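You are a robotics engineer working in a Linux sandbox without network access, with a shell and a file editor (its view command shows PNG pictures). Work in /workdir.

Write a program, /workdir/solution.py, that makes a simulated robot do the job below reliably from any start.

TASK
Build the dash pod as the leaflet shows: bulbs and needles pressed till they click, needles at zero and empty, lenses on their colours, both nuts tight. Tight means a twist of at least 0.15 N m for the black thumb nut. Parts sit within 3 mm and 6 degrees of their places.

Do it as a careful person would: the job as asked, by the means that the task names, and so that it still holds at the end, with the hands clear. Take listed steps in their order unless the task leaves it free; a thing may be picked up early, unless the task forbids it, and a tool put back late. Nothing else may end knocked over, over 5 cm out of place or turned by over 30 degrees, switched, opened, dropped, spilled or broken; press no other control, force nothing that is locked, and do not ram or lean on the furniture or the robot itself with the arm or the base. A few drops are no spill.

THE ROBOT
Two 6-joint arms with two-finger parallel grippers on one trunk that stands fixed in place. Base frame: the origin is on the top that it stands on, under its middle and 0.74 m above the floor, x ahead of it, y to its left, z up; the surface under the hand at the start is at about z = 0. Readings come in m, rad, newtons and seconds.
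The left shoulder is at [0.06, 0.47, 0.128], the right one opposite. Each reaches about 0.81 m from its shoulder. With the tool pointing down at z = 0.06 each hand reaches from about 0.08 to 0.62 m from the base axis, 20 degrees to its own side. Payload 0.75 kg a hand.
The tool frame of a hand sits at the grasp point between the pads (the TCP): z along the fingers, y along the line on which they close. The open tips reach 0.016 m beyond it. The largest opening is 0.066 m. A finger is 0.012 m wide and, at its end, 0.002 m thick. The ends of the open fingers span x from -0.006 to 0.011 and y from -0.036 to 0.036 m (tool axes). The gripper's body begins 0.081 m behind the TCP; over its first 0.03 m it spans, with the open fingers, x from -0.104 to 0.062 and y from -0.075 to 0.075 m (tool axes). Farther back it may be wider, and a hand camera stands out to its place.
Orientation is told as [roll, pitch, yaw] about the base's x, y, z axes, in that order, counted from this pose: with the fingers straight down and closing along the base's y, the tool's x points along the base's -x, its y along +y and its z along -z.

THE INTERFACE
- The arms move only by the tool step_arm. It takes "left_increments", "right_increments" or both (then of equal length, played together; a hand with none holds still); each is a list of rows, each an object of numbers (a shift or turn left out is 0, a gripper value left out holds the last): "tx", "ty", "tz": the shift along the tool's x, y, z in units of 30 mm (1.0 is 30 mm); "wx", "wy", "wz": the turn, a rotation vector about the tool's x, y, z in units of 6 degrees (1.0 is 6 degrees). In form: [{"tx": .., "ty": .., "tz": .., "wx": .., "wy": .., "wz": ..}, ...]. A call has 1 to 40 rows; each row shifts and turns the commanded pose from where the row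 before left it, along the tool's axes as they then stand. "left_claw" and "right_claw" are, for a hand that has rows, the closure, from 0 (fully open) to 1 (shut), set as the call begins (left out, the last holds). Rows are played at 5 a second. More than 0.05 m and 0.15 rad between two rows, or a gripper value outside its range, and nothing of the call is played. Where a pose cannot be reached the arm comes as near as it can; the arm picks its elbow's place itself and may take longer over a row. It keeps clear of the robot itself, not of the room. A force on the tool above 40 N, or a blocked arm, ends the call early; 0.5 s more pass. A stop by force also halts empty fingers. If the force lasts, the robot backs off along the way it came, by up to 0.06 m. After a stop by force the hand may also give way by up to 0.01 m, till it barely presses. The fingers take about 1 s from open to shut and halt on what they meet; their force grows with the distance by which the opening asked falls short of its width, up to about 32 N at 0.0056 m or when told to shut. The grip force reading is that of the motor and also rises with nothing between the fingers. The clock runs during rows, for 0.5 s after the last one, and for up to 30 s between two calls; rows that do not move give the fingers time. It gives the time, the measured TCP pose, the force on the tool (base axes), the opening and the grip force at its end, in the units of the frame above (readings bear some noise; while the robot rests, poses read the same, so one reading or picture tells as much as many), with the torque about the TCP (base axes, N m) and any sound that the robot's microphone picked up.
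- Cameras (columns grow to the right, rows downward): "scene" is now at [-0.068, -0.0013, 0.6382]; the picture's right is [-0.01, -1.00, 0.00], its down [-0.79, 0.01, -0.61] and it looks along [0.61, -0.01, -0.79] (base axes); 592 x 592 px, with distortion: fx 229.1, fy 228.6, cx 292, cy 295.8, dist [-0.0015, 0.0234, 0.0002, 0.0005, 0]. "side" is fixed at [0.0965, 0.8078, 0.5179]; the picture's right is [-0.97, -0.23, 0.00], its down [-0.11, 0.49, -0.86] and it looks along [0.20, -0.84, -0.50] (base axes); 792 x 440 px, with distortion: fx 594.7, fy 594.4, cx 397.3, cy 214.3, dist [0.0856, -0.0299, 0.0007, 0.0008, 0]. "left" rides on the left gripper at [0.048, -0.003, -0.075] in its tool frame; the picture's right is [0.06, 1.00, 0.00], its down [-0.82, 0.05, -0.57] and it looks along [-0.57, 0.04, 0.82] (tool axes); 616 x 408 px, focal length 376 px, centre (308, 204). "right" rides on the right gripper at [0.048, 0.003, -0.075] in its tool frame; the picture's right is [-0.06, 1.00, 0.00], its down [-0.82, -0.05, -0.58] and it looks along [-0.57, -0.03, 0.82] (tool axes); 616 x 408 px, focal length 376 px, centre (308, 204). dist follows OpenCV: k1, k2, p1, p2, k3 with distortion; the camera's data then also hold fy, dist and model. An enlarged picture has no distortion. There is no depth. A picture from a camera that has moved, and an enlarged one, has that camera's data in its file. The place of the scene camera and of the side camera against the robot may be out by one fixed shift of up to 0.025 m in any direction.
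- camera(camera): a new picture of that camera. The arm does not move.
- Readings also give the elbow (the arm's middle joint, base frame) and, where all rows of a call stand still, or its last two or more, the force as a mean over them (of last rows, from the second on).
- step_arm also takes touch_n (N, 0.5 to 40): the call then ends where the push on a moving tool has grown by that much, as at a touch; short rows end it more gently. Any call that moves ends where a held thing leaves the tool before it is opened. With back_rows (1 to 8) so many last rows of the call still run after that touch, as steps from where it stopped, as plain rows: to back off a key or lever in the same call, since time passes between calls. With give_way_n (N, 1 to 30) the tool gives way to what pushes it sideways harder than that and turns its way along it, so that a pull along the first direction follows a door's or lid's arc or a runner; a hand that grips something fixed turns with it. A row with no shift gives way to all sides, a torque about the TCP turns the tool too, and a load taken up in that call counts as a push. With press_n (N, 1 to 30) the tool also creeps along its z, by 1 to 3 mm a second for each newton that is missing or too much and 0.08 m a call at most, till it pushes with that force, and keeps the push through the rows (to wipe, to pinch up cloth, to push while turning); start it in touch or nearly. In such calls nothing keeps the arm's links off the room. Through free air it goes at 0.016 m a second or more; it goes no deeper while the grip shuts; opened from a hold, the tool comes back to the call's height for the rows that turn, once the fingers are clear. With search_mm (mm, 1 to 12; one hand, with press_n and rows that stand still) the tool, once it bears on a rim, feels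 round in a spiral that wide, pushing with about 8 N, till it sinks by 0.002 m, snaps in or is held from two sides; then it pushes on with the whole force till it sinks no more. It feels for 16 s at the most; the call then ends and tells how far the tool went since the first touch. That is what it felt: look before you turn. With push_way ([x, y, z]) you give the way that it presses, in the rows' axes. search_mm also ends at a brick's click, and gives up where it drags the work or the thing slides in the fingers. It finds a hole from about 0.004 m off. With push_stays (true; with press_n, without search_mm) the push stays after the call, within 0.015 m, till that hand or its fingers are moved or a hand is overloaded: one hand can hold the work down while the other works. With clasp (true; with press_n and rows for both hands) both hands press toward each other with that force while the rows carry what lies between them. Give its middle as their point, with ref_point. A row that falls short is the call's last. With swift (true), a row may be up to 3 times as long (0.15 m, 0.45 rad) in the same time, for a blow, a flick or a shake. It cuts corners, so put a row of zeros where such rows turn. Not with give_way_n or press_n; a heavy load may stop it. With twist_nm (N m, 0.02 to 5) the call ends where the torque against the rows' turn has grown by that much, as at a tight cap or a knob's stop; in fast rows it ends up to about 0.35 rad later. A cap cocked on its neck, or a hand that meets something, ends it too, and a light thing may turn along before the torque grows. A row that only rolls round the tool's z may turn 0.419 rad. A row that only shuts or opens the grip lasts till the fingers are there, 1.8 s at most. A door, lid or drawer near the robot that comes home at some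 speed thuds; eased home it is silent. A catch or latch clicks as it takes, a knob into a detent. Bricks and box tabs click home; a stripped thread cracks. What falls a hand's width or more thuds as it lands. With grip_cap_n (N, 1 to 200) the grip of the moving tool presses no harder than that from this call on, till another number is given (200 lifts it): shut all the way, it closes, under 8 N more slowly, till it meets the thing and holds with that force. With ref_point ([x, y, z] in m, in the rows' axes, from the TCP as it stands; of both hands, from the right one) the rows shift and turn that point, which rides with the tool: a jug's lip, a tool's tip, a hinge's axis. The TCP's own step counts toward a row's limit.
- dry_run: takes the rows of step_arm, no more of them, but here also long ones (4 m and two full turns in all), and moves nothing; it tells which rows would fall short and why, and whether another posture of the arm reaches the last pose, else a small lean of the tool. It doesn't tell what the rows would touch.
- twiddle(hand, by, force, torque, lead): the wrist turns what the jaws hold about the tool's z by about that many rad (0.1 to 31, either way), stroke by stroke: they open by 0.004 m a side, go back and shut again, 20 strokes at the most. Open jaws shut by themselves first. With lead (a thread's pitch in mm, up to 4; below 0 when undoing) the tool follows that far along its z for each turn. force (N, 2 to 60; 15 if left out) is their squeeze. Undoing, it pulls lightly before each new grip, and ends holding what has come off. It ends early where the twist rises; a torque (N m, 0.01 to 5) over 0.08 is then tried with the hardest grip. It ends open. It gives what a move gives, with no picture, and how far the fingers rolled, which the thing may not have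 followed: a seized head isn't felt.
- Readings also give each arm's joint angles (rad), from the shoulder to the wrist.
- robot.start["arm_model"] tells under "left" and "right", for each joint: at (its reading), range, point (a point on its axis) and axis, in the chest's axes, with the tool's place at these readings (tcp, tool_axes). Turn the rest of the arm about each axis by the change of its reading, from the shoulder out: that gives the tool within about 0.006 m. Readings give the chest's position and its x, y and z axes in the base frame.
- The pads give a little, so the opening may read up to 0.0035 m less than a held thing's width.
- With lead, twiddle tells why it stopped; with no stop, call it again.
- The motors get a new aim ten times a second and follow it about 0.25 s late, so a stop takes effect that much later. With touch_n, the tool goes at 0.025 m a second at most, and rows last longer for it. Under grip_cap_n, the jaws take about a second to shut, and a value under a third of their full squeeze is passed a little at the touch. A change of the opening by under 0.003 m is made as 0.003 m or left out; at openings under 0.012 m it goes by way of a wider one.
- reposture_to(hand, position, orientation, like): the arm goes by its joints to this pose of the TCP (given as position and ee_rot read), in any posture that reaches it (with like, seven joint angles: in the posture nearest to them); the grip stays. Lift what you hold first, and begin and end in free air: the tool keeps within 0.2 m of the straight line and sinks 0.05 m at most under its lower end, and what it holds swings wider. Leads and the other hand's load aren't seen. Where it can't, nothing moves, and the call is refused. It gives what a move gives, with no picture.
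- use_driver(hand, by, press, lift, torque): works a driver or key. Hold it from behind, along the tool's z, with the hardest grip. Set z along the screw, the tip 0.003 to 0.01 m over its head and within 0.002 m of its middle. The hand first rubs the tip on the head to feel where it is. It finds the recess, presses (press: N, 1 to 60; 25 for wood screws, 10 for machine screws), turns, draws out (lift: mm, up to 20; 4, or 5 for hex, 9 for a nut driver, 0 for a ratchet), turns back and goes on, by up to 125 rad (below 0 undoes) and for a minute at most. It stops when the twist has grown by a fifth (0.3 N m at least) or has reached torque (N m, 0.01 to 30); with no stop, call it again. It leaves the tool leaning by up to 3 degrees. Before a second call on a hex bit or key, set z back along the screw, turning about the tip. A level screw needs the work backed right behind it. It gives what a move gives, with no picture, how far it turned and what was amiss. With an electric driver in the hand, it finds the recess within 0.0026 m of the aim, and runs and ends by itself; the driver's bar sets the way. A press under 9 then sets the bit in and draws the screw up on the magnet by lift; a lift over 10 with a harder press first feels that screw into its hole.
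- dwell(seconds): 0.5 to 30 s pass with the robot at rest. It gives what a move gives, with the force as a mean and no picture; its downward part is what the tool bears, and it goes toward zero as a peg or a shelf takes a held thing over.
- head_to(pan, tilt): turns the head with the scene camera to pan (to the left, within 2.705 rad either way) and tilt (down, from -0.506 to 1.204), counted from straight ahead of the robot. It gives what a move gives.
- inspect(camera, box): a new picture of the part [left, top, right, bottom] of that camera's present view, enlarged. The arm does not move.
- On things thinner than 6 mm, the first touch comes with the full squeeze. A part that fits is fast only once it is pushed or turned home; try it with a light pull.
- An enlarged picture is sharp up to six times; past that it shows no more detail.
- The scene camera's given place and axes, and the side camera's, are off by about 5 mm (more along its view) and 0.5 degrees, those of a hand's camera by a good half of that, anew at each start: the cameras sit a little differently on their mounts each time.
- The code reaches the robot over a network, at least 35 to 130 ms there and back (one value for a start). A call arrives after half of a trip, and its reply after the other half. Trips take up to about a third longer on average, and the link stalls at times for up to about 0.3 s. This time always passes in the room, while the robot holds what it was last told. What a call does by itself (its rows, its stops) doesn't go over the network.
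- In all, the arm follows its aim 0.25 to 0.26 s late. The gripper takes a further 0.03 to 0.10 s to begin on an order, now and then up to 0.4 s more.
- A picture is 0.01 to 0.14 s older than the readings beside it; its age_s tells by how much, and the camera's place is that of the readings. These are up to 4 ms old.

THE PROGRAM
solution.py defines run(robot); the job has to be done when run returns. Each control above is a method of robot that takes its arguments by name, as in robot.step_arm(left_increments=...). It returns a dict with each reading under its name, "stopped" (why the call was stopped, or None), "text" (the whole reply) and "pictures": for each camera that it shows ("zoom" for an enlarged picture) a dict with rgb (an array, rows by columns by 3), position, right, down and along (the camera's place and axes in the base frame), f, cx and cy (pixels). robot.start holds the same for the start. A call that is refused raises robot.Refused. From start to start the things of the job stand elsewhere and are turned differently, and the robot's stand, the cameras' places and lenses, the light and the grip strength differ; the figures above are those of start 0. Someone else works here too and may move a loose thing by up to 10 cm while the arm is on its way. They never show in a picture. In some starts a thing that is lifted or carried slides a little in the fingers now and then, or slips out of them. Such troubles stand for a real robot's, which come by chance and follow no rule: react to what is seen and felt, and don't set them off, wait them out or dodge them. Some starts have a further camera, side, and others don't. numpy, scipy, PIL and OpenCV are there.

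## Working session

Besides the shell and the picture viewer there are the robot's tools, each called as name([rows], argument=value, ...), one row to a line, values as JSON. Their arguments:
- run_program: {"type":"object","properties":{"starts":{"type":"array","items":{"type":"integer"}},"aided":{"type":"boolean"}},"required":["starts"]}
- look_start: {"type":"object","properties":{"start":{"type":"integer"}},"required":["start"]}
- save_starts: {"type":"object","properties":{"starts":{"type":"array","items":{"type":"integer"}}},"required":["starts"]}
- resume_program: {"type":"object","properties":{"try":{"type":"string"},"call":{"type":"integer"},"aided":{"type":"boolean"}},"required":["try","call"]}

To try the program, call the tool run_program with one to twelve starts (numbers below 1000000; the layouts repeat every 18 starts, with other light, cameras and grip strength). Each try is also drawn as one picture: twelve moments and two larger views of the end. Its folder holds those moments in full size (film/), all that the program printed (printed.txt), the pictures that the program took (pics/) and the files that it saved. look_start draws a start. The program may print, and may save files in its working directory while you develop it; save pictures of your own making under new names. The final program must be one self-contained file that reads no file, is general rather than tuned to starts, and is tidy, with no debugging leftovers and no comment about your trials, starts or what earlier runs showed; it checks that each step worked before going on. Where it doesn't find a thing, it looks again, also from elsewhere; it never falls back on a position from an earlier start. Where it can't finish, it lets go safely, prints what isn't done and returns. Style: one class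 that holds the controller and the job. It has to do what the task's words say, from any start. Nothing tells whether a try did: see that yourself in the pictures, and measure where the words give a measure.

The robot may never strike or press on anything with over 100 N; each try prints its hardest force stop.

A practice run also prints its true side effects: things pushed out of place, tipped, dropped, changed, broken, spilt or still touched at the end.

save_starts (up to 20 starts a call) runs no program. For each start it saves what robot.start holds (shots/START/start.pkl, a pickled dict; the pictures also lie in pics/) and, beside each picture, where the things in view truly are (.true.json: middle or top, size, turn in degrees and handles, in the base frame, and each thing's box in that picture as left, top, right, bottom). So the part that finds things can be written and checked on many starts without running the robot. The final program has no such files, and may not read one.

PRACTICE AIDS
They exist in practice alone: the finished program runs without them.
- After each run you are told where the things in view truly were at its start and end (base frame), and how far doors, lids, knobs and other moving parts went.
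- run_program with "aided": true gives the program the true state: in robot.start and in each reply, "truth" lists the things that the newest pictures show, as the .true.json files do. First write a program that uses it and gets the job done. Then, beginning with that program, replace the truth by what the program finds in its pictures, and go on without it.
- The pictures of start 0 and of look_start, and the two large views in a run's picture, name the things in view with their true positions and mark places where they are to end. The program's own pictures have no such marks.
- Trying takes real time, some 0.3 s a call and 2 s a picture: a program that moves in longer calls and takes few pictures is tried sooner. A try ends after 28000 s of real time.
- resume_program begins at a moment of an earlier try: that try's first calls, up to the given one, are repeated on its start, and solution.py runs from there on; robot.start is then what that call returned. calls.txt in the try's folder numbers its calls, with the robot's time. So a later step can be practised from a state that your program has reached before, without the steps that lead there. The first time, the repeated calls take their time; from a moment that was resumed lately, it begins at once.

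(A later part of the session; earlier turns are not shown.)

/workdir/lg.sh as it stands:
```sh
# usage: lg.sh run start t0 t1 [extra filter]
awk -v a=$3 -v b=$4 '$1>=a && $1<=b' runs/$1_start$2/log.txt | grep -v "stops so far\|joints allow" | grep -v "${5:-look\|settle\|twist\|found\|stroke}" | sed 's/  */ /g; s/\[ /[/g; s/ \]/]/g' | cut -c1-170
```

run_program(starts=[153,161,197,405,413,423,431,156], aided=true)

```text
start 153: the program ran to its end; ended at 1857 s after 1090 calls; force stops 0; side effects: none; picture: runs/052_start153/film.png
truly, at the start (base frame, m): green lamp lens middle [0.265, 0.251, 0.027], turned 66.0 degrees; blue lamp lens middle [0.215, 0.15, 0.027], turned -90.0 degrees; red lamp lens middle [0.287, 0.312, 0.027], turned -104.0 degrees; orange lamp lens middle [0.215, 0.202, 0.027], turned -90.0 degrees; speedometer middle [0.291, 0.162, 0.027], turned -134.0 degrees; fuel gauge middle [0.361, 0.341, 0.027], turned 135.0 degrees; dash pod cover middle [0.311, -0.248, 0.034], turned -90.0 degrees; dash bulb middle [0.103, 0.336, 0.006], turned 8.0 degrees; dash bulb middle [0.12, 0.236, 0.018], turned 54.0 degrees; dash bulb middle [0.175, 0.185, 0.018], turned 55.0 degrees; dash bulb middle [0.099, 0.173, 0.006], turned 155.0 degrees; dash bulb middle [0.15, 0.135, 0.025], turned -90.0 degrees; long needle middle [0.149, -0.174, 0.017], turned -90.0 degrees; short needle middle [0.189, -0.199, 0.017], turned 96.0 degrees; black thumb nut middle [0.139, -0.346, 0.019], turned 180.0 degrees; black thumb nut middle [0.207, -0.269, 0.019], turned 9.0 degrees
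truly, at the end (base frame, m): green lamp lens middle [0.222, 0.041, 0.041], turned -141.0 degrees; blue lamp lens middle [0.222, 0.007, 0.041], turned 145.0 degrees; red lamp lens middle [0.222, -0.027, 0.041], turned 90.0 degrees; orange lamp lens middle [0.222, -0.061, 0.041], turned 148.0 degrees; speedometer middle [0.275, 0.019, 0.041], turned -90.0 degrees; fuel gauge middle [0.281, -0.064, 0.041], turned -91.0 degrees; dash pod cover middle [0.26, -0.011, 0.06], turned -90.0 degrees; dash bulb middle [0.222, 0.041, 0.039], turned 120.0 degrees; dash bulb middle [0.255, -0.027, 0.039], turned 149.0 degrees; dash bulb middle [0.222, -0.027, 0.039], turned 116.0 degrees; dash bulb middle [0.222, 0.007, 0.039], turned 1.0 degrees; dash bulb middle [0.222, -0.061, 0.039], turned -106.0 degrees; long needle middle [0.269, 0.022, 0.055], turned -90.0 degrees; short needle middle [0.281, -0.056, 0.055], turned -90.0 degrees; black thumb nut middle [0.275, -0.106, 0.072], turned -50.0 degrees; black thumb nut middle [0.275, 0.086, 0.072], turned 164.0 degrees
The dash pod is built.

start 161: the program ran to its end; ended at 1508 s after 968 calls; force stops 0; side effects: none; picture: runs/052_start161/film.png
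truly, at the start (base frame, m): green lamp lens middle [0.266, 0.253, 0.027], turned -165.0 degrees; blue lamp lens middle [0.191, 0.138, 0.027], turned 32.0 degrees; red lamp lens middle [0.222, 0.36, 0.015], turned -60.0 degrees; orange lamp lens middle [0.215, 0.202, 0.027], turned -90.0 degrees; speedometer middle [0.351, 0.212, 0.027], turned 176.0 degrees; fuel gauge middle [0.409, 0.335, 0.021], turned 73.0 degrees; dash pod cover middle [0.311, -0.248, 0.034], turned -90.0 degrees; dash bulb middle [0.16, 0.372, 0.006], turned 175.0 degrees; dash bulb middle [0.078, 0.306, 0.006], turned -133.0 degrees; dash bulb middle [0.092, 0.157, 0.006], turned -167.0 degrees; dash bulb middle [0.15, 0.175, 0.025], turned -90.0 degrees; dash bulb middle [0.113, 0.114, 0.018], turned 61.0 degrees; long needle middle [0.137, -0.166, 0.017], turned 85.0 degrees; short needle middle [0.174, -0.23, 0.017], turned 81.0 degrees; black thumb nut middle [0.124, -0.274, 0.019], turned -154.0 degrees; black thumb nut middle [0.229, -0.303, 0.019], turned -92.0 degrees
truly, at the end (base frame, m): green lamp lens middle [0.222, 0.041, 0.041], turned -137.0 degrees; blue lamp lens middle [0.222, 0.007, 0.041], turned 94.0 degrees; red lamp lens middle [0.222, -0.027, 0.041], turned -15.0 degrees; orange lamp lens middle [0.222, -0.061, 0.041], turned 136.0 degrees; speedometer middle [0.275, 0.019, 0.041], turned -90.0 degrees; fuel gauge middle [0.281, -0.063, 0.041], turned -90.0 degrees; dash pod cover middle [0.26, -0.01, 0.06], turned -90.0 degrees; dash bulb middle [0.222, 0.007, 0.039], turned 151.0 degrees; dash bulb middle [0.222, -0.027, 0.039], turned 179.0 degrees; dash bulb middle [0.222, 0.041, 0.039], turned 1.0 degrees; dash bulb middle [0.222, -0.061, 0.039],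 turned -146.0 degrees; dash bulb middle [0.255, -0.027, 0.039], turned 75.0 degrees; long needle middle [0.27, 0.021, 0.055], turned -90.0 degrees; short needle middle [0.281, -0.055, 0.055], turned -90.0 degrees; black thumb nut middle [0.275, -0.106, 0.072], turned -49.0 degrees; black thumb nut middle [0.276, 0.086, 0.072], turned -80.0 degrees
Trouble: the green lens is not where it was
The dash pod is built.

start 197: the program ran to its end; ended at 1833 s after 1155 calls; force stops 0; side effects: none; picture: runs/052_start197/film.png
truly, at the start (base frame, m): green lamp lens middle [0.266, 0.253, 0.027], turned -165.0 degrees; blue lamp lens middle [0.191, 0.138, 0.027], turned 32.0 degrees; red lamp lens middle [0.222, 0.36, 0.015], turned -60.0 degrees; orange lamp lens middle [0.215, 0.202, 0.027], turned -90.0 degrees; speedometer middle [0.351, 0.212, 0.027], turned 176.0 degrees; fuel gauge middle [0.409, 0.335, 0.021], turned 73.0 degrees; dash pod cover middle [0.311, -0.248, 0.034], turned -90.0 degrees; dash bulb middle [0.16, 0.372, 0.006], turned 175.0 degrees; dash bulb middle [0.078, 0.306, 0.006], turned -133.0 degrees; dash bulb middle [0.092, 0.157, 0.006], turned -167.0 degrees; dash bulb middle [0.15, 0.175, 0.025], turned -90.0 degrees; dash bulb middle [0.113, 0.114, 0.018], turned 61.0 degrees; long needle middle [0.137, -0.166, 0.017], turned 85.0 degrees; short needle middle [0.174, -0.23, 0.017], turned 81.0 degrees; black thumb nut middle [0.124, -0.274, 0.019], turned -154.0 degrees; black thumb nut middle [0.229, -0.303, 0.019], turned -92.0 degrees
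truly, at the end (base frame, m): green lamp lens middle [0.222, 0.04, 0.041], turned -15.0 degrees; blue lamp lens middle [0.222, 0.006, 0.041], turned 100.0 degrees; red lamp lens middle [0.222, -0.028, 0.041], turned -14.0 degrees; orange lamp lens middle [0.222, -0.062, 0.041], turned 36.0 degrees; speedometer middle [0.275, 0.018, 0.041], turned -90.0 degrees; fuel gauge middle [0.281, -0.064, 0.041], turned -90.0 degrees; dash pod cover middle [0.26, -0.011, 0.06], turned -90.0 degrees; dash bulb middle [0.222, -0.028, 0.039], turned -87.0 degrees; dash bulb middle [0.222, 0.006, 0.039], turned 61.0 degrees; dash bulb middle [0.222, -0.062, 0.039], turned 49.0 degrees; dash bulb middle [0.255, -0.028, 0.039], turned 76.0 degrees; long needle middle [0.269, 0.021, 0.055], turned -90.0 degrees; short needle middle [0.281, -0.056, 0.055], turned -91.0 degrees; black thumb nut middle [0.275, -0.107, 0.072], turned -15.0 degrees; black thumb nut middle [0.275, 0.085, 0.072], turned -28.0 degrees
Trouble: the speedometer does not go into its seat
The dash pod is built.

start 405: the program ran to its end; ended at 1647 s after 1039 calls; force stops 0; side effects: none; picture: runs/052_start405/film.png
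truly, at the start (base frame, m): green lamp lens middle [0.265, 0.251, 0.027], turned 66.0 degrees; blue lamp lens middle [0.215, 0.15, 0.027], turned -90.0 degrees; red lamp lens middle [0.287, 0.312, 0.027], turned -104.0 degrees; orange lamp lens middle [0.215, 0.202, 0.027], turned -90.0 degrees; speedometer middle [0.291, 0.162, 0.027], turned -134.0 degrees; fuel gauge middle [0.361, 0.341, 0.027], turned 135.0 degrees; dash pod cover middle [0.311, -0.248, 0.034], turned -90.0 degrees; dash bulb middle [0.103, 0.336, 0.006], turned 8.0 degrees; dash bulb middle [0.12, 0.236, 0.018], turned 54.0 degrees; dash bulb middle [0.175, 0.185, 0.018], turned 55.0 degrees; dash bulb middle [0.099, 0.173, 0.006], turned 155.0 degrees; dash bulb middle [0.15, 0.135, 0.025], turned -90.0 degrees; long needle middle [0.149, -0.174, 0.017], turned -90.0 degrees; short needle middle [0.189, -0.199, 0.017], turned 96.0 degrees; black thumb nut middle [0.139, -0.346, 0.019], turned 180.0 degrees; black thumb nut middle [0.207, -0.269, 0.019], turned 9.0 degrees
truly, at the end (base frame, m): green lamp lens middle [0.222, 0.04, 0.041], turned 81.0 degrees; blue lamp lens middle [0.222, 0.007, 0.041], turned -35.0 degrees; red lamp lens middle [0.222, -0.027, 0.041], turned -89.0 degrees; orange lamp lens middle [0.222, -0.062, 0.041], turned 143.0 degrees; speedometer middle [0.275, 0.019, 0.041], turned -90.0 degrees; fuel gauge middle [0.281, -0.063, 0.041], turned -90.0 degrees; dash pod cover middle [0.26, -0.011, 0.06], turned -90.0 degrees; dash bulb middle [0.222, 0.04, 0.039], turned -30.0 degrees; dash bulb middle [0.255, -0.028, 0.039], turned 149.0 degrees; dash bulb middle [0.222, -0.028, 0.039], turned 178.0 degrees; dash bulb middle [0.222, 0.006, 0.039], turned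 -1.0 degrees; dash bulb middle [0.222, -0.062, 0.039], turned -162.0 degrees; long needle middle [0.269, 0.021, 0.055], turned -90.0 degrees; short needle middle [0.281, -0.056, 0.055], turned -90.0 degrees; black thumb nut middle [0.275, -0.107, 0.072], turned -100.0 degrees; black thumb nut middle [0.276, 0.085, 0.072], turned -39.0 degrees
The dash pod is built.

start 413: the program ran to its end; ended at 1679 s after 1043 calls; force stops 0; side effects: none; picture: runs/052_start413/film.png
truly, at the start (base frame, m): green lamp lens middle [0.266, 0.253, 0.027], turned -165.0 degrees; blue lamp lens middle [0.191, 0.138, 0.027], turned 32.0 degrees; red lamp lens middle [0.222, 0.36, 0.015], turned -60.0 degrees; orange lamp lens middle [0.215, 0.202, 0.027], turned -90.0 degrees; speedometer middle [0.351, 0.212, 0.027], turned 176.0 degrees; fuel gauge middle [0.409, 0.335, 0.021], turned 73.0 degrees; dash pod cover middle [0.311, -0.248, 0.034], turned -90.0 degrees; dash bulb middle [0.16, 0.372, 0.006], turned 175.0 degrees; dash bulb middle [0.078, 0.306, 0.006], turned -133.0 degrees; dash bulb middle [0.092, 0.157, 0.006], turned -167.0 degrees; dash bulb middle [0.15, 0.175, 0.025], turned -90.0 degrees; dash bulb middle [0.113, 0.114, 0.018], turned 61.0 degrees; long needle middle [0.137, -0.166, 0.017], turned 85.0 degrees; short needle middle [0.174, -0.23, 0.017], turned 81.0 degrees; black thumb nut middle [0.124, -0.274, 0.019], turned -154.0 degrees; black thumb nut middle [0.229, -0.303, 0.019], turned -92.0 degrees
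truly, at the end (base frame, m): green lamp lens middle [0.223, 0.041, 0.041], turned 39.0 degrees; blue lamp lens middle [0.222, 0.006, 0.041], turned -122.0 degrees; red lamp lens middle [0.223, -0.028, 0.041], turned -13.0 degrees; orange lamp lens middle [0.223, -0.062, 0.041], turned 44.0 degrees; speedometer middle [0.276, 0.019, 0.041], turned -90.0 degrees; fuel gauge middle [0.282, -0.063, 0.041], turned -90.0 degrees; dash pod cover middle [0.26, -0.011, 0.06], turned -90.0 degrees; dash bulb middle [0.222, -0.028, 0.039], turned -89.0 degrees; dash bulb middle [0.222, 0.006, 0.039], turned 60.0 degrees; dash bulb middle [0.222, 0.04, 0.039], turned -119.0 degrees; dash bulb middle [0.223, -0.062, 0.039], turned 62.0 degrees; dash bulb middle [0.255, -0.028, 0.039], turned 75.0 degrees; long needle middle [0.27, 0.022, 0.055], turned -90.0 degrees; short needle middle [0.282, -0.056, 0.055], turned -90.0 degrees; black thumb nut middle [0.276, -0.106, 0.072], turned 75.0 degrees; black thumb nut middle [0.275, 0.086, 0.072], turned -35.0 degrees
Trouble: the green lens is not where it was
Trouble: the speedometer has slid in the hand
The dash pod is built.

start 423: the program ran to its end; ended at 1783 s after 1088 calls; force stops 0; side effects: none; picture: runs/052_start423/film.png
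truly, at the start (base frame, m): green lamp lens middle [0.265, 0.251, 0.027], turned 66.0 degrees; blue lamp lens middle [0.215, 0.15, 0.027], turned -90.0 degrees; red lamp lens middle [0.287, 0.312, 0.027], turned -104.0 degrees; orange lamp lens middle [0.215, 0.202, 0.027], turned -90.0 degrees; speedometer middle [0.291, 0.162, 0.027], turned -134.0 degrees; fuel gauge middle [0.361, 0.341, 0.027], turned 135.0 degrees; dash pod cover middle [0.311, -0.248, 0.034], turned -90.0 degrees; dash bulb middle [0.103, 0.336, 0.006], turned 8.0 degrees; dash bulb middle [0.12, 0.236, 0.018], turned 54.0 degrees; dash bulb middle [0.175, 0.185, 0.018], turned 55.0 degrees; dash bulb middle [0.099, 0.173, 0.006], turned 155.0 degrees; dash bulb middle [0.15, 0.135, 0.025], turned -90.0 degrees; long needle middle [0.149, -0.174, 0.017], turned -90.0 degrees; short needle middle [0.189, -0.199, 0.017], turned 96.0 degrees; black thumb nut middle [0.139, -0.346, 0.019], turned 180.0 degrees; black thumb nut middle [0.207, -0.269, 0.019], turned 9.0 degrees
truly, at the end (base frame, m): green lamp lens middle [0.222, 0.041, 0.041], turned -154.0 degrees; blue lamp lens middle [0.222, 0.007, 0.041], turned -45.0 degrees; red lamp lens middle [0.222, -0.027, 0.041], turned -97.0 degrees; orange lamp lens middle [0.222, -0.061, 0.041], turned 148.0 degrees; speedometer middle [0.275, 0.019, 0.041], turned -90.0 degrees; fuel gauge middle [0.281, -0.063, 0.041], turned -90.0 degrees; dash pod cover middle [0.26, -0.011, 0.06], turned -90.0 degrees; dash bulb middle [0.255, -0.027, 0.039], turned 149.0 degrees; dash bulb middle [0.222, -0.027, 0.039], turned 120.0 degrees; dash bulb middle [0.222, 0.007, 0.039], turned -122.0 degrees; dash bulb middle [0.222, -0.061, 0.039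], turned -155.0 degrees; long needle middle [0.269, 0.021, 0.055], turned -90.0 degrees; short needle middle [0.281, -0.056, 0.055], turned -90.0 degrees; black thumb nut middle [0.275, -0.106, 0.072], turned 123.0 degrees; black thumb nut middle [0.275, 0.086, 0.072], turned 31.0 degrees
The dash pod is built.

start 431: the program ran to its end; ended at 1516 s after 948 calls; force stops 0; side effects: none; picture: runs/052_start431/film.png
truly, at the start (base frame, m): green lamp lens middle [0.266, 0.253, 0.027], turned -165.0 degrees; blue lamp lens middle [0.191, 0.138, 0.027], turned 32.0 degrees; red lamp lens middle [0.222, 0.36, 0.015], turned -60.0 degrees; orange lamp lens middle [0.215, 0.202, 0.027], turned -90.0 degrees; speedometer middle [0.351, 0.212, 0.027], turned 176.0 degrees; fuel gauge middle [0.409, 0.335, 0.021], turned 73.0 degrees; dash pod cover middle [0.311, -0.248, 0.034], turned -90.0 degrees; dash bulb middle [0.16, 0.372, 0.006], turned 175.0 degrees; dash bulb middle [0.078, 0.306, 0.006], turned -133.0 degrees; dash bulb middle [0.092, 0.157, 0.006], turned -167.0 degrees; dash bulb middle [0.15, 0.175, 0.025], turned -90.0 degrees; dash bulb middle [0.113, 0.114, 0.018], turned 61.0 degrees; long needle middle [0.137, -0.166, 0.017], turned 85.0 degrees; short needle middle [0.174, -0.23, 0.017], turned 81.0 degrees; black thumb nut middle [0.124, -0.274, 0.019], turned -154.0 degrees; black thumb nut middle [0.229, -0.303, 0.019], turned -92.0 degrees
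truly, at the end (base frame, m): green lamp lens middle [0.222, 0.041, 0.041], turned 175.0 degrees; blue lamp lens middle [0.223, 0.007, 0.041], turned 104.0 degrees; red lamp lens middle [0.222, -0.027, 0.041], turned -1.0 degrees; orange lamp lens middle [0.223, -0.061, 0.041], turned 135.0 degrees; speedometer middle [0.276, 0.018, 0.041], turned -90.0 degrees; fuel gauge middle [0.281, -0.063, 0.041], turned -90.0 degrees; dash pod cover middle [0.261, -0.011, 0.06], turned -90.0 degrees; dash bulb middle [0.222, -0.027, 0.039], turned -90.0 degrees; dash bulb middle [0.223, 0.006, 0.039], turned 61.0 degrees; dash bulb middle [0.223, 0.041, 0.039], turned -1.0 degrees; dash bulb middle [0.222, -0.061, 0.039], turned -165.0 degrees; dash bulb middle [0.255, -0.027, 0.039], turned 76.0 degrees; long needle middle [0.27, 0.021, 0.055], turned -90.0 degrees; short needle middle [0.281, -0.056, 0.055], turned -91.0 degrees; black thumb nut middle [0.275, -0.106, 0.072], turned -42.0 degrees; black thumb nut middle [0.276, 0.086, 0.072], turned 70.0 degrees
The dash pod is built.

start 156: the program ran to its end; ended at 1546 s after 969 calls; force stops 0; side effects: none; picture: runs/052_start156/film.png
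truly, at the start (base frame, m): green lamp lens middle [0.287, 0.283, 0.027], turned 34.0 degrees; blue lamp lens middle [0.265, 0.15, 0.027], turned -90.0 degrees; red lamp lens middle [0.326, 0.338, 0.027], turned 119.0 degrees; orange lamp lens middle [0.253, 0.224, 0.027], turned -162.0 degrees; speedometer middle [0.345, 0.2, 0.027], turned -108.0 degrees; fuel gauge middle [0.433, 0.355, 0.022], turned 72.0 degrees; dash pod cover middle [0.347, -0.27, 0.034], turned 90.0 degrees; dash bulb middle [0.212, 0.348, 0.006], turned -177.0 degrees; dash bulb middle [0.2, 0.255, 0.025], turned -90.0 degrees; dash bulb middle [0.172, 0.192, 0.018], turned 33.0 degrees; dash bulb middle [0.2, 0.175, 0.025], turned -90.0 degrees; dash bulb middle [0.228, 0.145, 0.018], turned 75.0 degrees; long needle middle [0.14, -0.073, 0.005], turned 21.0 degrees; short needle middle [0.207, -0.147, 0.017], turned 99.0 degrees; black thumb nut middle [0.2, -0.285, 0.019], turned -90.0 degrees; black thumb nut middle [0.255, -0.305, 0.019], turned -90.0 degrees
truly, at the end (base frame, m): green lamp lens middle [0.272, 0.041, 0.041], turned -151.0 degrees; blue lamp lens middle [0.273, 0.007, 0.041], turned -31.0 degrees; red lamp lens middle [0.272, -0.027, 0.041], turned -172.0 degrees; orange lamp lens middle [0.272, -0.061, 0.041], turned 85.0 degrees; speedometer middle [0.325, 0.019, 0.041], turned -90.0 degrees; fuel gauge middle [0.331, -0.063, 0.041], turned -89.0 degrees; dash pod cover middle [0.31, -0.011, 0.06], turned -90.0 degrees; dash bulb middle [0.272, 0.041, 0.039], turned -137.0 degrees; dash bulb middle [0.305, -0.027, 0.039], turned 32.0 degrees; dash bulb middle [0.272, 0.007, 0.039], turned 48.0 degrees; dash bulb middle [0.272, -0.061, 0.039], turned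 -8.0 degrees; dash bulb middle [0.272, -0.027, 0.039], turned -165.0 degrees; long needle middle [0.319, 0.022, 0.055], turned -90.0 degrees; short needle middle [0.331, -0.056, 0.055], turned -91.0 degrees; black thumb nut middle [0.325, -0.106, 0.072], turned -33.0 degrees; black thumb nut middle [0.325, 0.086, 0.072], turned 112.0 degrees
The dash pod is built.
```

```bash
cd /workdir; for d in runs/052_start*; do echo "$d forb $(grep -c forbidden $d/log.txt) rakes $(grep -c ' rake ' $d/log.txt) $(grep ' foot ' $d/log.txt | sed 's/  */ /g' | awk '{printf "%.2f ",$3}') $(tail -1 $d/log.txt)"; done; sh lg.sh 052 153 400 800 'look\|found\|forbidden\|grip\|pushed\|slide\|refit' | cut -c1-130 | sed -n 8,75p
```

```text
runs/052_start153 forb 2 rakes 2 0.77 0.88  1856 END real 2559 cpu 159 rss 344
runs/052_start156 forb 0 rakes 0 0.84 0.92  1544 END real 2179 cpu 126 rss 275
runs/052_start161 forb 7 rakes 0 0.76 0.79  1508 END real 2235 cpu 124 rss 375
runs/052_start197 forb 8 rakes 0 0.86 0.90  1832 END real 2696 cpu 170 rss 363
runs/052_start405 forb 0 rakes 1 0.80 0.89  1646 END real 2347 cpu 144 rss 370
runs/052_start413 forb 8 rakes 0 0.91 0.89  1678 END real 2346 cpu 139 rss 361
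runs/052_start423 forb 3 rakes 2 0.79 0.89  1782 END real 2488 cpu 154 rss 355
runs/052_start431 forb 8 rakes 0 0.80 0.90  1515 END real 2282 cpu 128 rss 295
442 settle [-0.2 -0.52 -1.5] [0. 0. 0.] [-0.3 -1.3 4.7]
445 settle [-0.07 0.02 0.07] [0. 0. -0.6] [-1.8 -0.2 6.2]
447 closed [-0.19 -0.47 -0.18 -0.19 0.06 -0.58] w 23.1 F [-0.44 0.55 5.19]
449 station [-111.17 71.25 17.85] [0.84 -0.55 -0.] False
472 grasp bulb left lean 52 cost -93.9 
484 grasp bulb left lean 52 cost -93.9 
496 settle [-0.97 -1.54 0.81] [0. 0. 0.] [0.1 1.7 1.6]
499 settle [-0.29 -0.04 -0.06] [-0.39 -0.61 0.32] [0.4 1.4 2.1]
501 closed [0.04 0.15 -1.16 0.02 0.26 -0.17] w 10.3 F [0.53 -0.55 5.56]
517 settle [-0.28 -0.83 -0.12] [0. 0. 0.] [1. -0.4 1.8]
521 settle [-1.32 0.83 -1.42] [0. -0.33 0.] [2.2 -1. 3.3]
524 settle [-0.1 -1.5 1.14] [-0.53 -0. -0.57] [0.8 -0.8 2.4]
526 peck [-0.46 0.36 -2.25 0.08 0. -0.27] [-0.53 -0.6 -0.57] [0. 0. 0.] [1.5 -0.9 2.7]
543 seat #53 bulb s0.84 l0.87 c0.77 [111, 107] moved [-0. -0.3 1.2 0.3 -1.1 -0.] at [-26.8 16.8 28.2] err [-0. -0.3 0.4] tilt 1/0 
555 settle [-0.1 -0.88 -0.76] [0. 0. 0.] [1.5 -2.2 4.4]
558 settle [0.06 -0.45 0.82] [0. -0.35 -0.3] [1.2 -2.2 3.]
561 press 6 [0.49 -0.35 1.04 -0.21 0.01 0.14] [1.1 -3.2 12.3]
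563 press 11 [0.18 0.21 0.92 -0.14 0.06 0.14] [-0.8 0.4 16.8]
564 REPLY {'heard': 'snap'}
564 press 16 [0.57 0.27 0.25 -0.22 0.11 0.25] [0.9 -1.2 21.2]
574 seat #54 bulb s0.77 l0.71 c0.65 [105, 102] moved [-0. -0. -0. -0.1 0. 0.] at [-27. 17. 27.] err [-0. -0. 0.2] tilt 0/0 yaw 0/1
574 DONE bulb [-0.01 -0.03 -0.04 -0.06 0.05 0.02] real 625 cpu 42
574 ===== bulb
574 grasp bulb left lean 0 cost inf 
574 rake left [-139.61 363.82 4.24] [-0.85 -0.53 -0.]
587 settle [-0.4 -0.65 0.17] [0. 0. 0.] [0. 0.1 2.8]
589 settle [-1.06 -0.15 -0.49] [0. 0. 0.] [1.2 -0.6 4.2]
598 grasp bulb left lean 0 cost inf 
598 rake left [-147.47 359.84 4.24] [-0.86 -0.51 -0.]
618 settle [-0.61 -0.36 -1.] [0. 0. 0.] [1.4 -1. 3.7]
620 settle [-1.09 -0.6 -0.76] [0. 0. 0.] [0.7 -1.1 4.]
623 settle [-0.69 0.5 -1.41] [-0.43 0. -0.3] [-1.3 -0.1 17.7]
625 settle [-0.65 -0.49 -0.08] [-0.43 0. -0.6] [-0.1 -0.8 3.5]
634 grasp bulb left lean -90 cost 46.5 
657 settle [-0.12 -1.16 -0.84] [-0.46 -0.3 0.] [-0.1 -0.2 3.4]
660 settle [0.05 -0.08 -0.23] [-0.46 -0.77 0.] [-0.9 -0.7 4.2]
662 settle [-1.01 -0.13 -0.68] [-0.46 -0.77 0.] [-1.5 -1.9 3.6]
664 settle [-0.14 0.39 -0.77] [-0.87 -0.77 -0.27] [-1.7 -0.3 4.4]
666 closed [0.15 -0.34 0.79 -0.22 0.09 -0.08] w 10.3 F [-0.15 -0.35 5.19]
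668 station [53.71 228.18 17.83] [0.71 0.7 0.] True
682 tumble lean -52 cost 6.7
689 settle [-0.39 -0.02 0.21] [0. 0. 0.] [-1.8 1.3 3.2]
691 closed [0.44 -0.03 -0.27 -0.17 0.09 0.19] w 10.3 F [0.91 0.14 3.44]
705 settle [-0.55 -0.11 -0.52] [0. 0. 0.] [0.4 0.5 3.]
707 peck [0.17 -0.31 -3.77 0.15 -0.09 0.25] [0. 0. 0.] [0. 0. 0.] [-0.3 -1.3 2.7]
724 seat #89 bulb s0.82 l0.91 c0.76 [109, 87] moved [0.1 -0.2 1.5 -0.3 1.1 -1.5] at [-27.1 50.7 28.5] err [0.1 -0.2 0.7] tilt 1/0 
736 settle [-1.24 -0.87 -0.04] [0. 0. 0.] [1.1 0.2 2.8]
740 settle [-0.49 -0.78 -0.37] [-0.5 -0.35 0.] [0.6 -2.1 3.4]
743 settle [-0.25 0.32 -0.65] [-0.69 -0.66 0.] [0.6 -1.6 4.]
746 press 6 [0.97 -0.54 1.2 -0.24 -0.1 0.21] [2.4 -5.5 13.9]
747 press 11 [0.76 -0.16 1.12 -0.27 -0.13 -0.22] [2. -5.1 18.9]
749 REPLY {'heard': 'snap'}
749 press 16 [0.69 0.43 0.35 -0.17 0.11 -0.07] [1.7 -2.3 20.6]
758 seat #90 bulb s0.80 l0.77 c0.72 [105, 102] moved [0. -0. -0. -0. -0. 0.] at [-27. 51. 27.] err [0. -0. 0.2] tilt 0/0 yaw 0/120
758 DONE bulb [0.01 -0.02 -0.02 -0.01 -0.02 0.] real 849 cpu 67
758 ===== orange lens
758 grasp orange lens left lean 10 cost 2.7 
773 settle [-0.23 -1.17 0.57] [0. 0. 0.] [0. 0.1 3.3]
776 settle [-0.59 0.41 -0.65] [0. -0.47 0.23] [1.4 -1.7 3.4]
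778 closed [0.41 0.11 -0.37 -0.02 -0.12 -0.24] w 19.7 F [0.71 -2.49 3.86]
790 settle [-1.16 -0.57 -0.49] [0. 0. 0.] [1.4 -0.7 4.1]
794 settle [-0.87 -0.49 0.41] [-0.46 -0.23 0.] [-0.3 0.1 2.9]
798 settle [-0.5 0.35 -1.18] [-0.81 -0.42 0.] [0.4 -1.9 4.]
```

```bash
cd /workdir && sh lg.sh 052 197 0 2000 'look\|found\|forbidden\|settle' | grep -B34 TROUBLE | cut -c1-170 | sed -n '1,14p;30,36p'
```

```text
916 ===== speedometer
916 grasp speedometer left lean 0 cost 2.7 
923 refit #105 speedometer s0.70 l0.80 c0.85 [338, 322] moved [-0.8 -0.1 0.9 0.9 -0.1 -0.1] at [97.6 222.3 12.7] err [-0.2 -0.1 0.4] tilt 1/0 yaw -4/176.0
927 refit #106 speedometer s0.70 l0.81 c0.77 [86, 322] moved [0. 0.1 -0.1 -0. -0.1 0.] at [97.7 222.4 12.6] err [-0.2 0.1 0.4] tilt 1/0 yaw -4/176.0
940 closed [-0.23 -0.54 -0.99 -0.07 -0.07 -0.25] w 58.6 F [3.25 -2.65 8.71]
942 grip #107 speedometer s0.72 l0.80 c0.78 [20, 285] moved [0.2 -0.3 -0. -0.1 -0. -0.2] at [96.6 222.8 39.3] err [-0.2 -0.6 -0.] tilt 1/0 yaw -4/176.0
948 grip #108 speedometer s0.79 l0.81 c0.80 [194, 286] moved [-0. 0. 0. 0. 0.1 -0.] at [25.7 29.2 56.] err [-0.2 0.2 0.7] tilt 0/1 yaw 90/-90.0
951 grip #109 speedometer s0.87 l0.85 c0.79 [186, 285] moved [-0. 0. 0. 0.1 0.1 -0.] at [27. 27.5 42.5] err [-0.1 0.5 0.3] tilt 0/1 yaw 90/-90.0
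963 peck [-0.54 -1.09 -7.19 -0.27 0.12 0.23] [0.28 -1.04 2.38] [0. 0. 0.] [-1.5 2.1 8.1]
965 grip #110 speedometer s0.84 l0.84 c0.80 [189, 285] moved [-0. 0. 0.1 0.2 -0.3 -0.1] at [26.4 25.8 36.3] err [-0.7 0.8 0.1] tilt 1/1 yaw 90/-90.0
969 peck [0.94 1.36 -5.39 0.26 0.12 0.02] [0.06 -1.47 2.38] [0. 0. 0.] [0.7 -3.6 9.]
971 grip #111 speedometer s0.87 l0.89 c0.80 [201, 279] moved [-0.1 -0. 0.2 3.1 -6.1 -0.8] at [26.3 28. 34.9] err [-0.2 0.2 0.7] tilt 7/8 yaw 89/-91.0
975 peck [-1.11 1.08 -7.2 0.09 -0.21 0.01] [0.44 -0.93 2.38] [0. 0. 0.] [1.9 -2.9 11.7]
977 grip #112 speedometer s0.88 l0.88 c0.81 [238, 279] moved [-0. 0. -0. 0.2 -0.9 -0.1] at [27.2 24.6 37.4] err [0. 0.6 0.1] tilt 1/2 yaw 90/-90.0
1029 grip #120 speedometer s0.89 l0.85 c0.82 [264, 247] moved [-0. 0. 0.1 0.6 -1.2 -0.1] at [25.6 26.7 36.3] err [0.3 0.5 0.1] tilt 1/2 yaw 90/-90.0
1034 peck [-4.65 -2.77 -7.13 0.17 -0.19 -0.36] [-0.2 -0.38 2.38] [3.45 2.4 0.] [0. 0. 9.9]
1036 grip #121 speedometer s0.86 l0.81 c0.81 [265, 246] moved [-0. 0. 0.2 0.3 -0.7 -0.2] at [25.6 28.4 36.4] err [-0.5 1.3 0.2] tilt 1/2 yaw 90/-90.0
1041 peck [4.48 3.48 -7.69 0.22 -0.26 -0.09] [-0.68 -0.53 2.38] [-3.45 -2.4 0.] [3.9 -3.3 12.]
1043 grip #122 speedometer s0.87 l0.83 c0.80 [268, 246] moved [-0. 0. 0. -0.3 0.3 -0.1] at [26.3 26.7 36.5] err [-0.6 0.8 0.2] tilt 0/1 yaw 90/-90.0
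1043 TROUBLE the speedometer does not go into its seat
```

```bash
cd /workdir && sh lg.sh 052 197 951 1045 'look\|found\|grip' | cut -c1-130; cat runs/04[6-8]*/log.txt runs/05*/log.txt | grep " peck " | sed 's/[][]/ /g' | awk '{b=$11; if(b>1.6) a++; else if (b>0.8) c++; n++} END {print a,c,n}'; grep -n "mouth" src/37_parts.py | cut -c1-170
```

```text
954 settle [0.65 -1.07 2.83] [0. 0. 0.] [0.7 -2.3 2.1]
957 settle [0.8 -3.05 3.11] [0.26 -0.43 1.13] [-1.8 4.1 -0.1]
960 settle [-0.75 1.52 -0.47] [0.58 -1.65 2.38] [0.3 -2. 3.]
963 peck [-0.54 -1.09 -7.19 -0.27 0.12 0.23] [0.28 -1.04 2.38] [0. 0. 0.] [-1.5 2.1 8.1]
969 peck [0.94 1.36 -5.39 0.26 0.12 0.02] [0.06 -1.47 2.38] [0. 0. 0.] [0.7 -3.6 9.]
975 peck [-1.11 1.08 -7.2 0.09 -0.21 0.01] [0.44 -0.93 2.38] [0. 0. 0.] [1.9 -2.9 11.7]
982 peck [0.32 0.74 -6.38 0.06 -0.28 -0.2] [-0. -0.5 2.38] [0. 0. 0.] [1.1 -4.5 10.1]
988 peck [-2.94 -1. -7.17 0.18 0.08 -0.23] [0.12 -0.2 2.38] [1.15 0.8 0.] [2.4 -2.4 11.]
994 peck [1.52 -0.07 -7.73 0.11 -0.18 -0.11] [-0.59 -0.28 2.38] [-1.15 -0.8 0.] [1.2 -1.3 11.7]
1000 peck [2.16 -1.21 -7.78 0.16 -0.42 0.06] [-0.45 -0.63 2.38] [-0.68 0.99 0.] [-0.9 1.5 12.7]
1006 peck [-0.23 1.39 -7.18 0.39 -0.04 0.19] [0.14 -0.71 2.38] [0.68 -0.99 0.] [3.8 -3.1 14.2]
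1012 peck [-3.29 -1.08 -6.81 0.05 -0.27 -0.16] [0.33 -0.55 2.38] [2.3 1.6 0.] [2.4 -3.2 11.5]
1020 peck [1.22 0.85 -7.72 0.09 -0.18 -0.49] [-0.07 -0.34 2.38] [-2.3 -1.6 0.] [3. -1.7 11.8]
1027 peck [0.77 0.66 -6.98 0.01 -0.32 -0.46] [-0.5 -0.64 2.38] [0. 0. 0.] [3.7 -2.8 13.3]
1034 peck [-4.65 -2.77 -7.13 0.17 -0.19 -0.36] [-0.2 -0.38 2.38] [3.45 2.4 0.] [0. 0. 9.9]
1041 peck [4.48 3.48 -7.69 0.22 -0.26 -0.09] [-0.68 -0.53 2.38] [-3.45 -2.4 0.] [3.9 -3.3 12.]
1043 TROUBLE the speedometer does not go into its seat
89 170 1070
57:    mouth and clear: how far above its seat it has to find its way in, and is clear of what it goes over.
65:                  **{'pivot': (0.0, 0.0), 'round': False, 'turns': False, 'clicks': False, 'clear': facts['mouth'],
74:    return make_kind('bulb', shapes, [], 1.2, width=11.7, band=(7, 18), mouth=7.0, round=True, clicks=True,
81:    return make_kind(colour + ' lens', shapes, marks, 1.8, width=21.0, band=(2, 28), mouth=8.0, clear=26.0, round=True,
95:    return make_kind(name, shapes, marks, radius / 10, width=2.0 * radius, band=(1, 23), mouth=7.0, clear=12.0, turns=True,
104:    return make_kind(name, shapes, marks, 1.0, width=13.0, band=(0, 9), mouth=6.0, clicks=True, turns=True,
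112:    return make_kind('nut', shapes, marks, 1.5, width=24.0, band=(3.5, 13), mouth=2.0, round=True, sway=0.03,
121:    return make_kind('cover', shapes, marks, 4.0, width=6.0, band=(30, 43), mouth=36.0, pivot=(63.0, 0.0), sway=0.003,
```

```bash
cd /workdir && cat > t.py <<'EOF'
import glob,re,numpy as np,collections
M={'bulb':7,'lens':8,'gauge':7,'speedometer':7,'needle':6,'cover':36}
R=collections.defaultdict(list)
for f in glob.glob('runs/04[5-8]*/log.txt')+glob.glob('runs/05*/log.txt'):
    k=None;i=0
    for l in open(f):
        if '=====' in l: k=l.split()[-1]; i=0
        if ' peck ' in l and k in M:
            v=np.array(re.sub(r'[\[\]]',' ',l).split()[2:],float); R[k].append(np.r_[i,-v[2]<M[k]-2,v]); i+=1
for k,r in R.items():
    r=np.array(r); print(k,len(r),'by index',[('%d/%d'%(r[r[:,0]==i,1].sum(),(r[:,0]==i).sum())) for i in range(13)])
    for lo,hi in((-9,-.5),(-.5,.5),(.5,1.5),(1.5,9)):
        m=(r[:,10]>=lo)&(r[:,10]<hi)&(r[:,0]<4); print('    zbias',lo,hi,'%d/%d'%(r[m,1].sum(),m.sum()),'F fail %.0f'%np.mean(np.r_[r[m&(r[:,1]==0),16]]) if (m&(r[:,1]==0)).any() else '')
EOF
python t.py
```

```text
bulb 578 by index ['184/304', '57/119', '30/61', '11/30', '0/18', '11/17', '0/5', '0/4', '0/4', '0/4', '0/4', '0/4', '2/4']
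    zbias -9 -0.5 11/26 F fail 10
    zbias -0.5 0.5 218/385 F fail 8
    zbias 0.5 1.5 48/93 F fail 8
    zbias 1.5 9 5/10 F fail 7
lens 282 by index ['171/221', '40/50', '9/10', '1/1', '0/0', '0/0', '0/0', '0/0', '0/0', '0/0', '0/0', '0/0', '0/0']
    zbias -9 -0.5 10/12 F fail 9
    zbias -0.5 0.5 160/196 F fail 10
    zbias 0.5 1.5 40/52 F fail 8
    zbias 1.5 9 11/22 F fail 6
gauge 128 by index ['28/58', '19/30', '4/11', '3/6', '0/3', '0/3', '0/3', '0/3', '1/3', '0/2', '0/2', '0/2', '0/2']
    zbias -9 -0.5 1/1 
    zbias -0.5 0.5 24/39 F fail 9
    zbias 0.5 1.5 17/29 F fail 7
    zbias 1.5 9 12/36 F fail 8
speedometer 105 by index ['34/57', '12/23', '7/10', '1/3', '0/2', '0/2', '1/2', '0/1', '0/1', '0/1', '0/1', '0/1', '0/1']
    zbias -9 -0.5 1/1 
    zbias -0.5 0.5 13/19 F fail 11
    zbias 0.5 1.5 22/42 F fail 10
    zbias 1.5 9 18/31 F fail 9
needle 129 by index ['89/107', '15/18', '2/3', '1/1', '0/0', '0/0', '0/0', '0/0', '0/0', '0/0', '0/0', '0/0', '0/0']
    zbias -9 -0.5 1/1 
    zbias -0.5 0.5 70/79 F fail 9
    zbias 0.5 1.5 31/42 F fail 9
    zbias 1.5 9 5/7 F fail 11
cover 55 by index ['51/53', '2/2', '0/0', '0/0', '0/0', '0/0', '0/0', '0/0', '0/0', '0/0', '0/0', '0/0', '0/0']
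    zbias -9 -0.5 0/0 
    zbias -0.5 0.5 17/17 
    zbias 0.5 1.5 20/22 F fail 2
    zbias 1.5 9 16/16 
```

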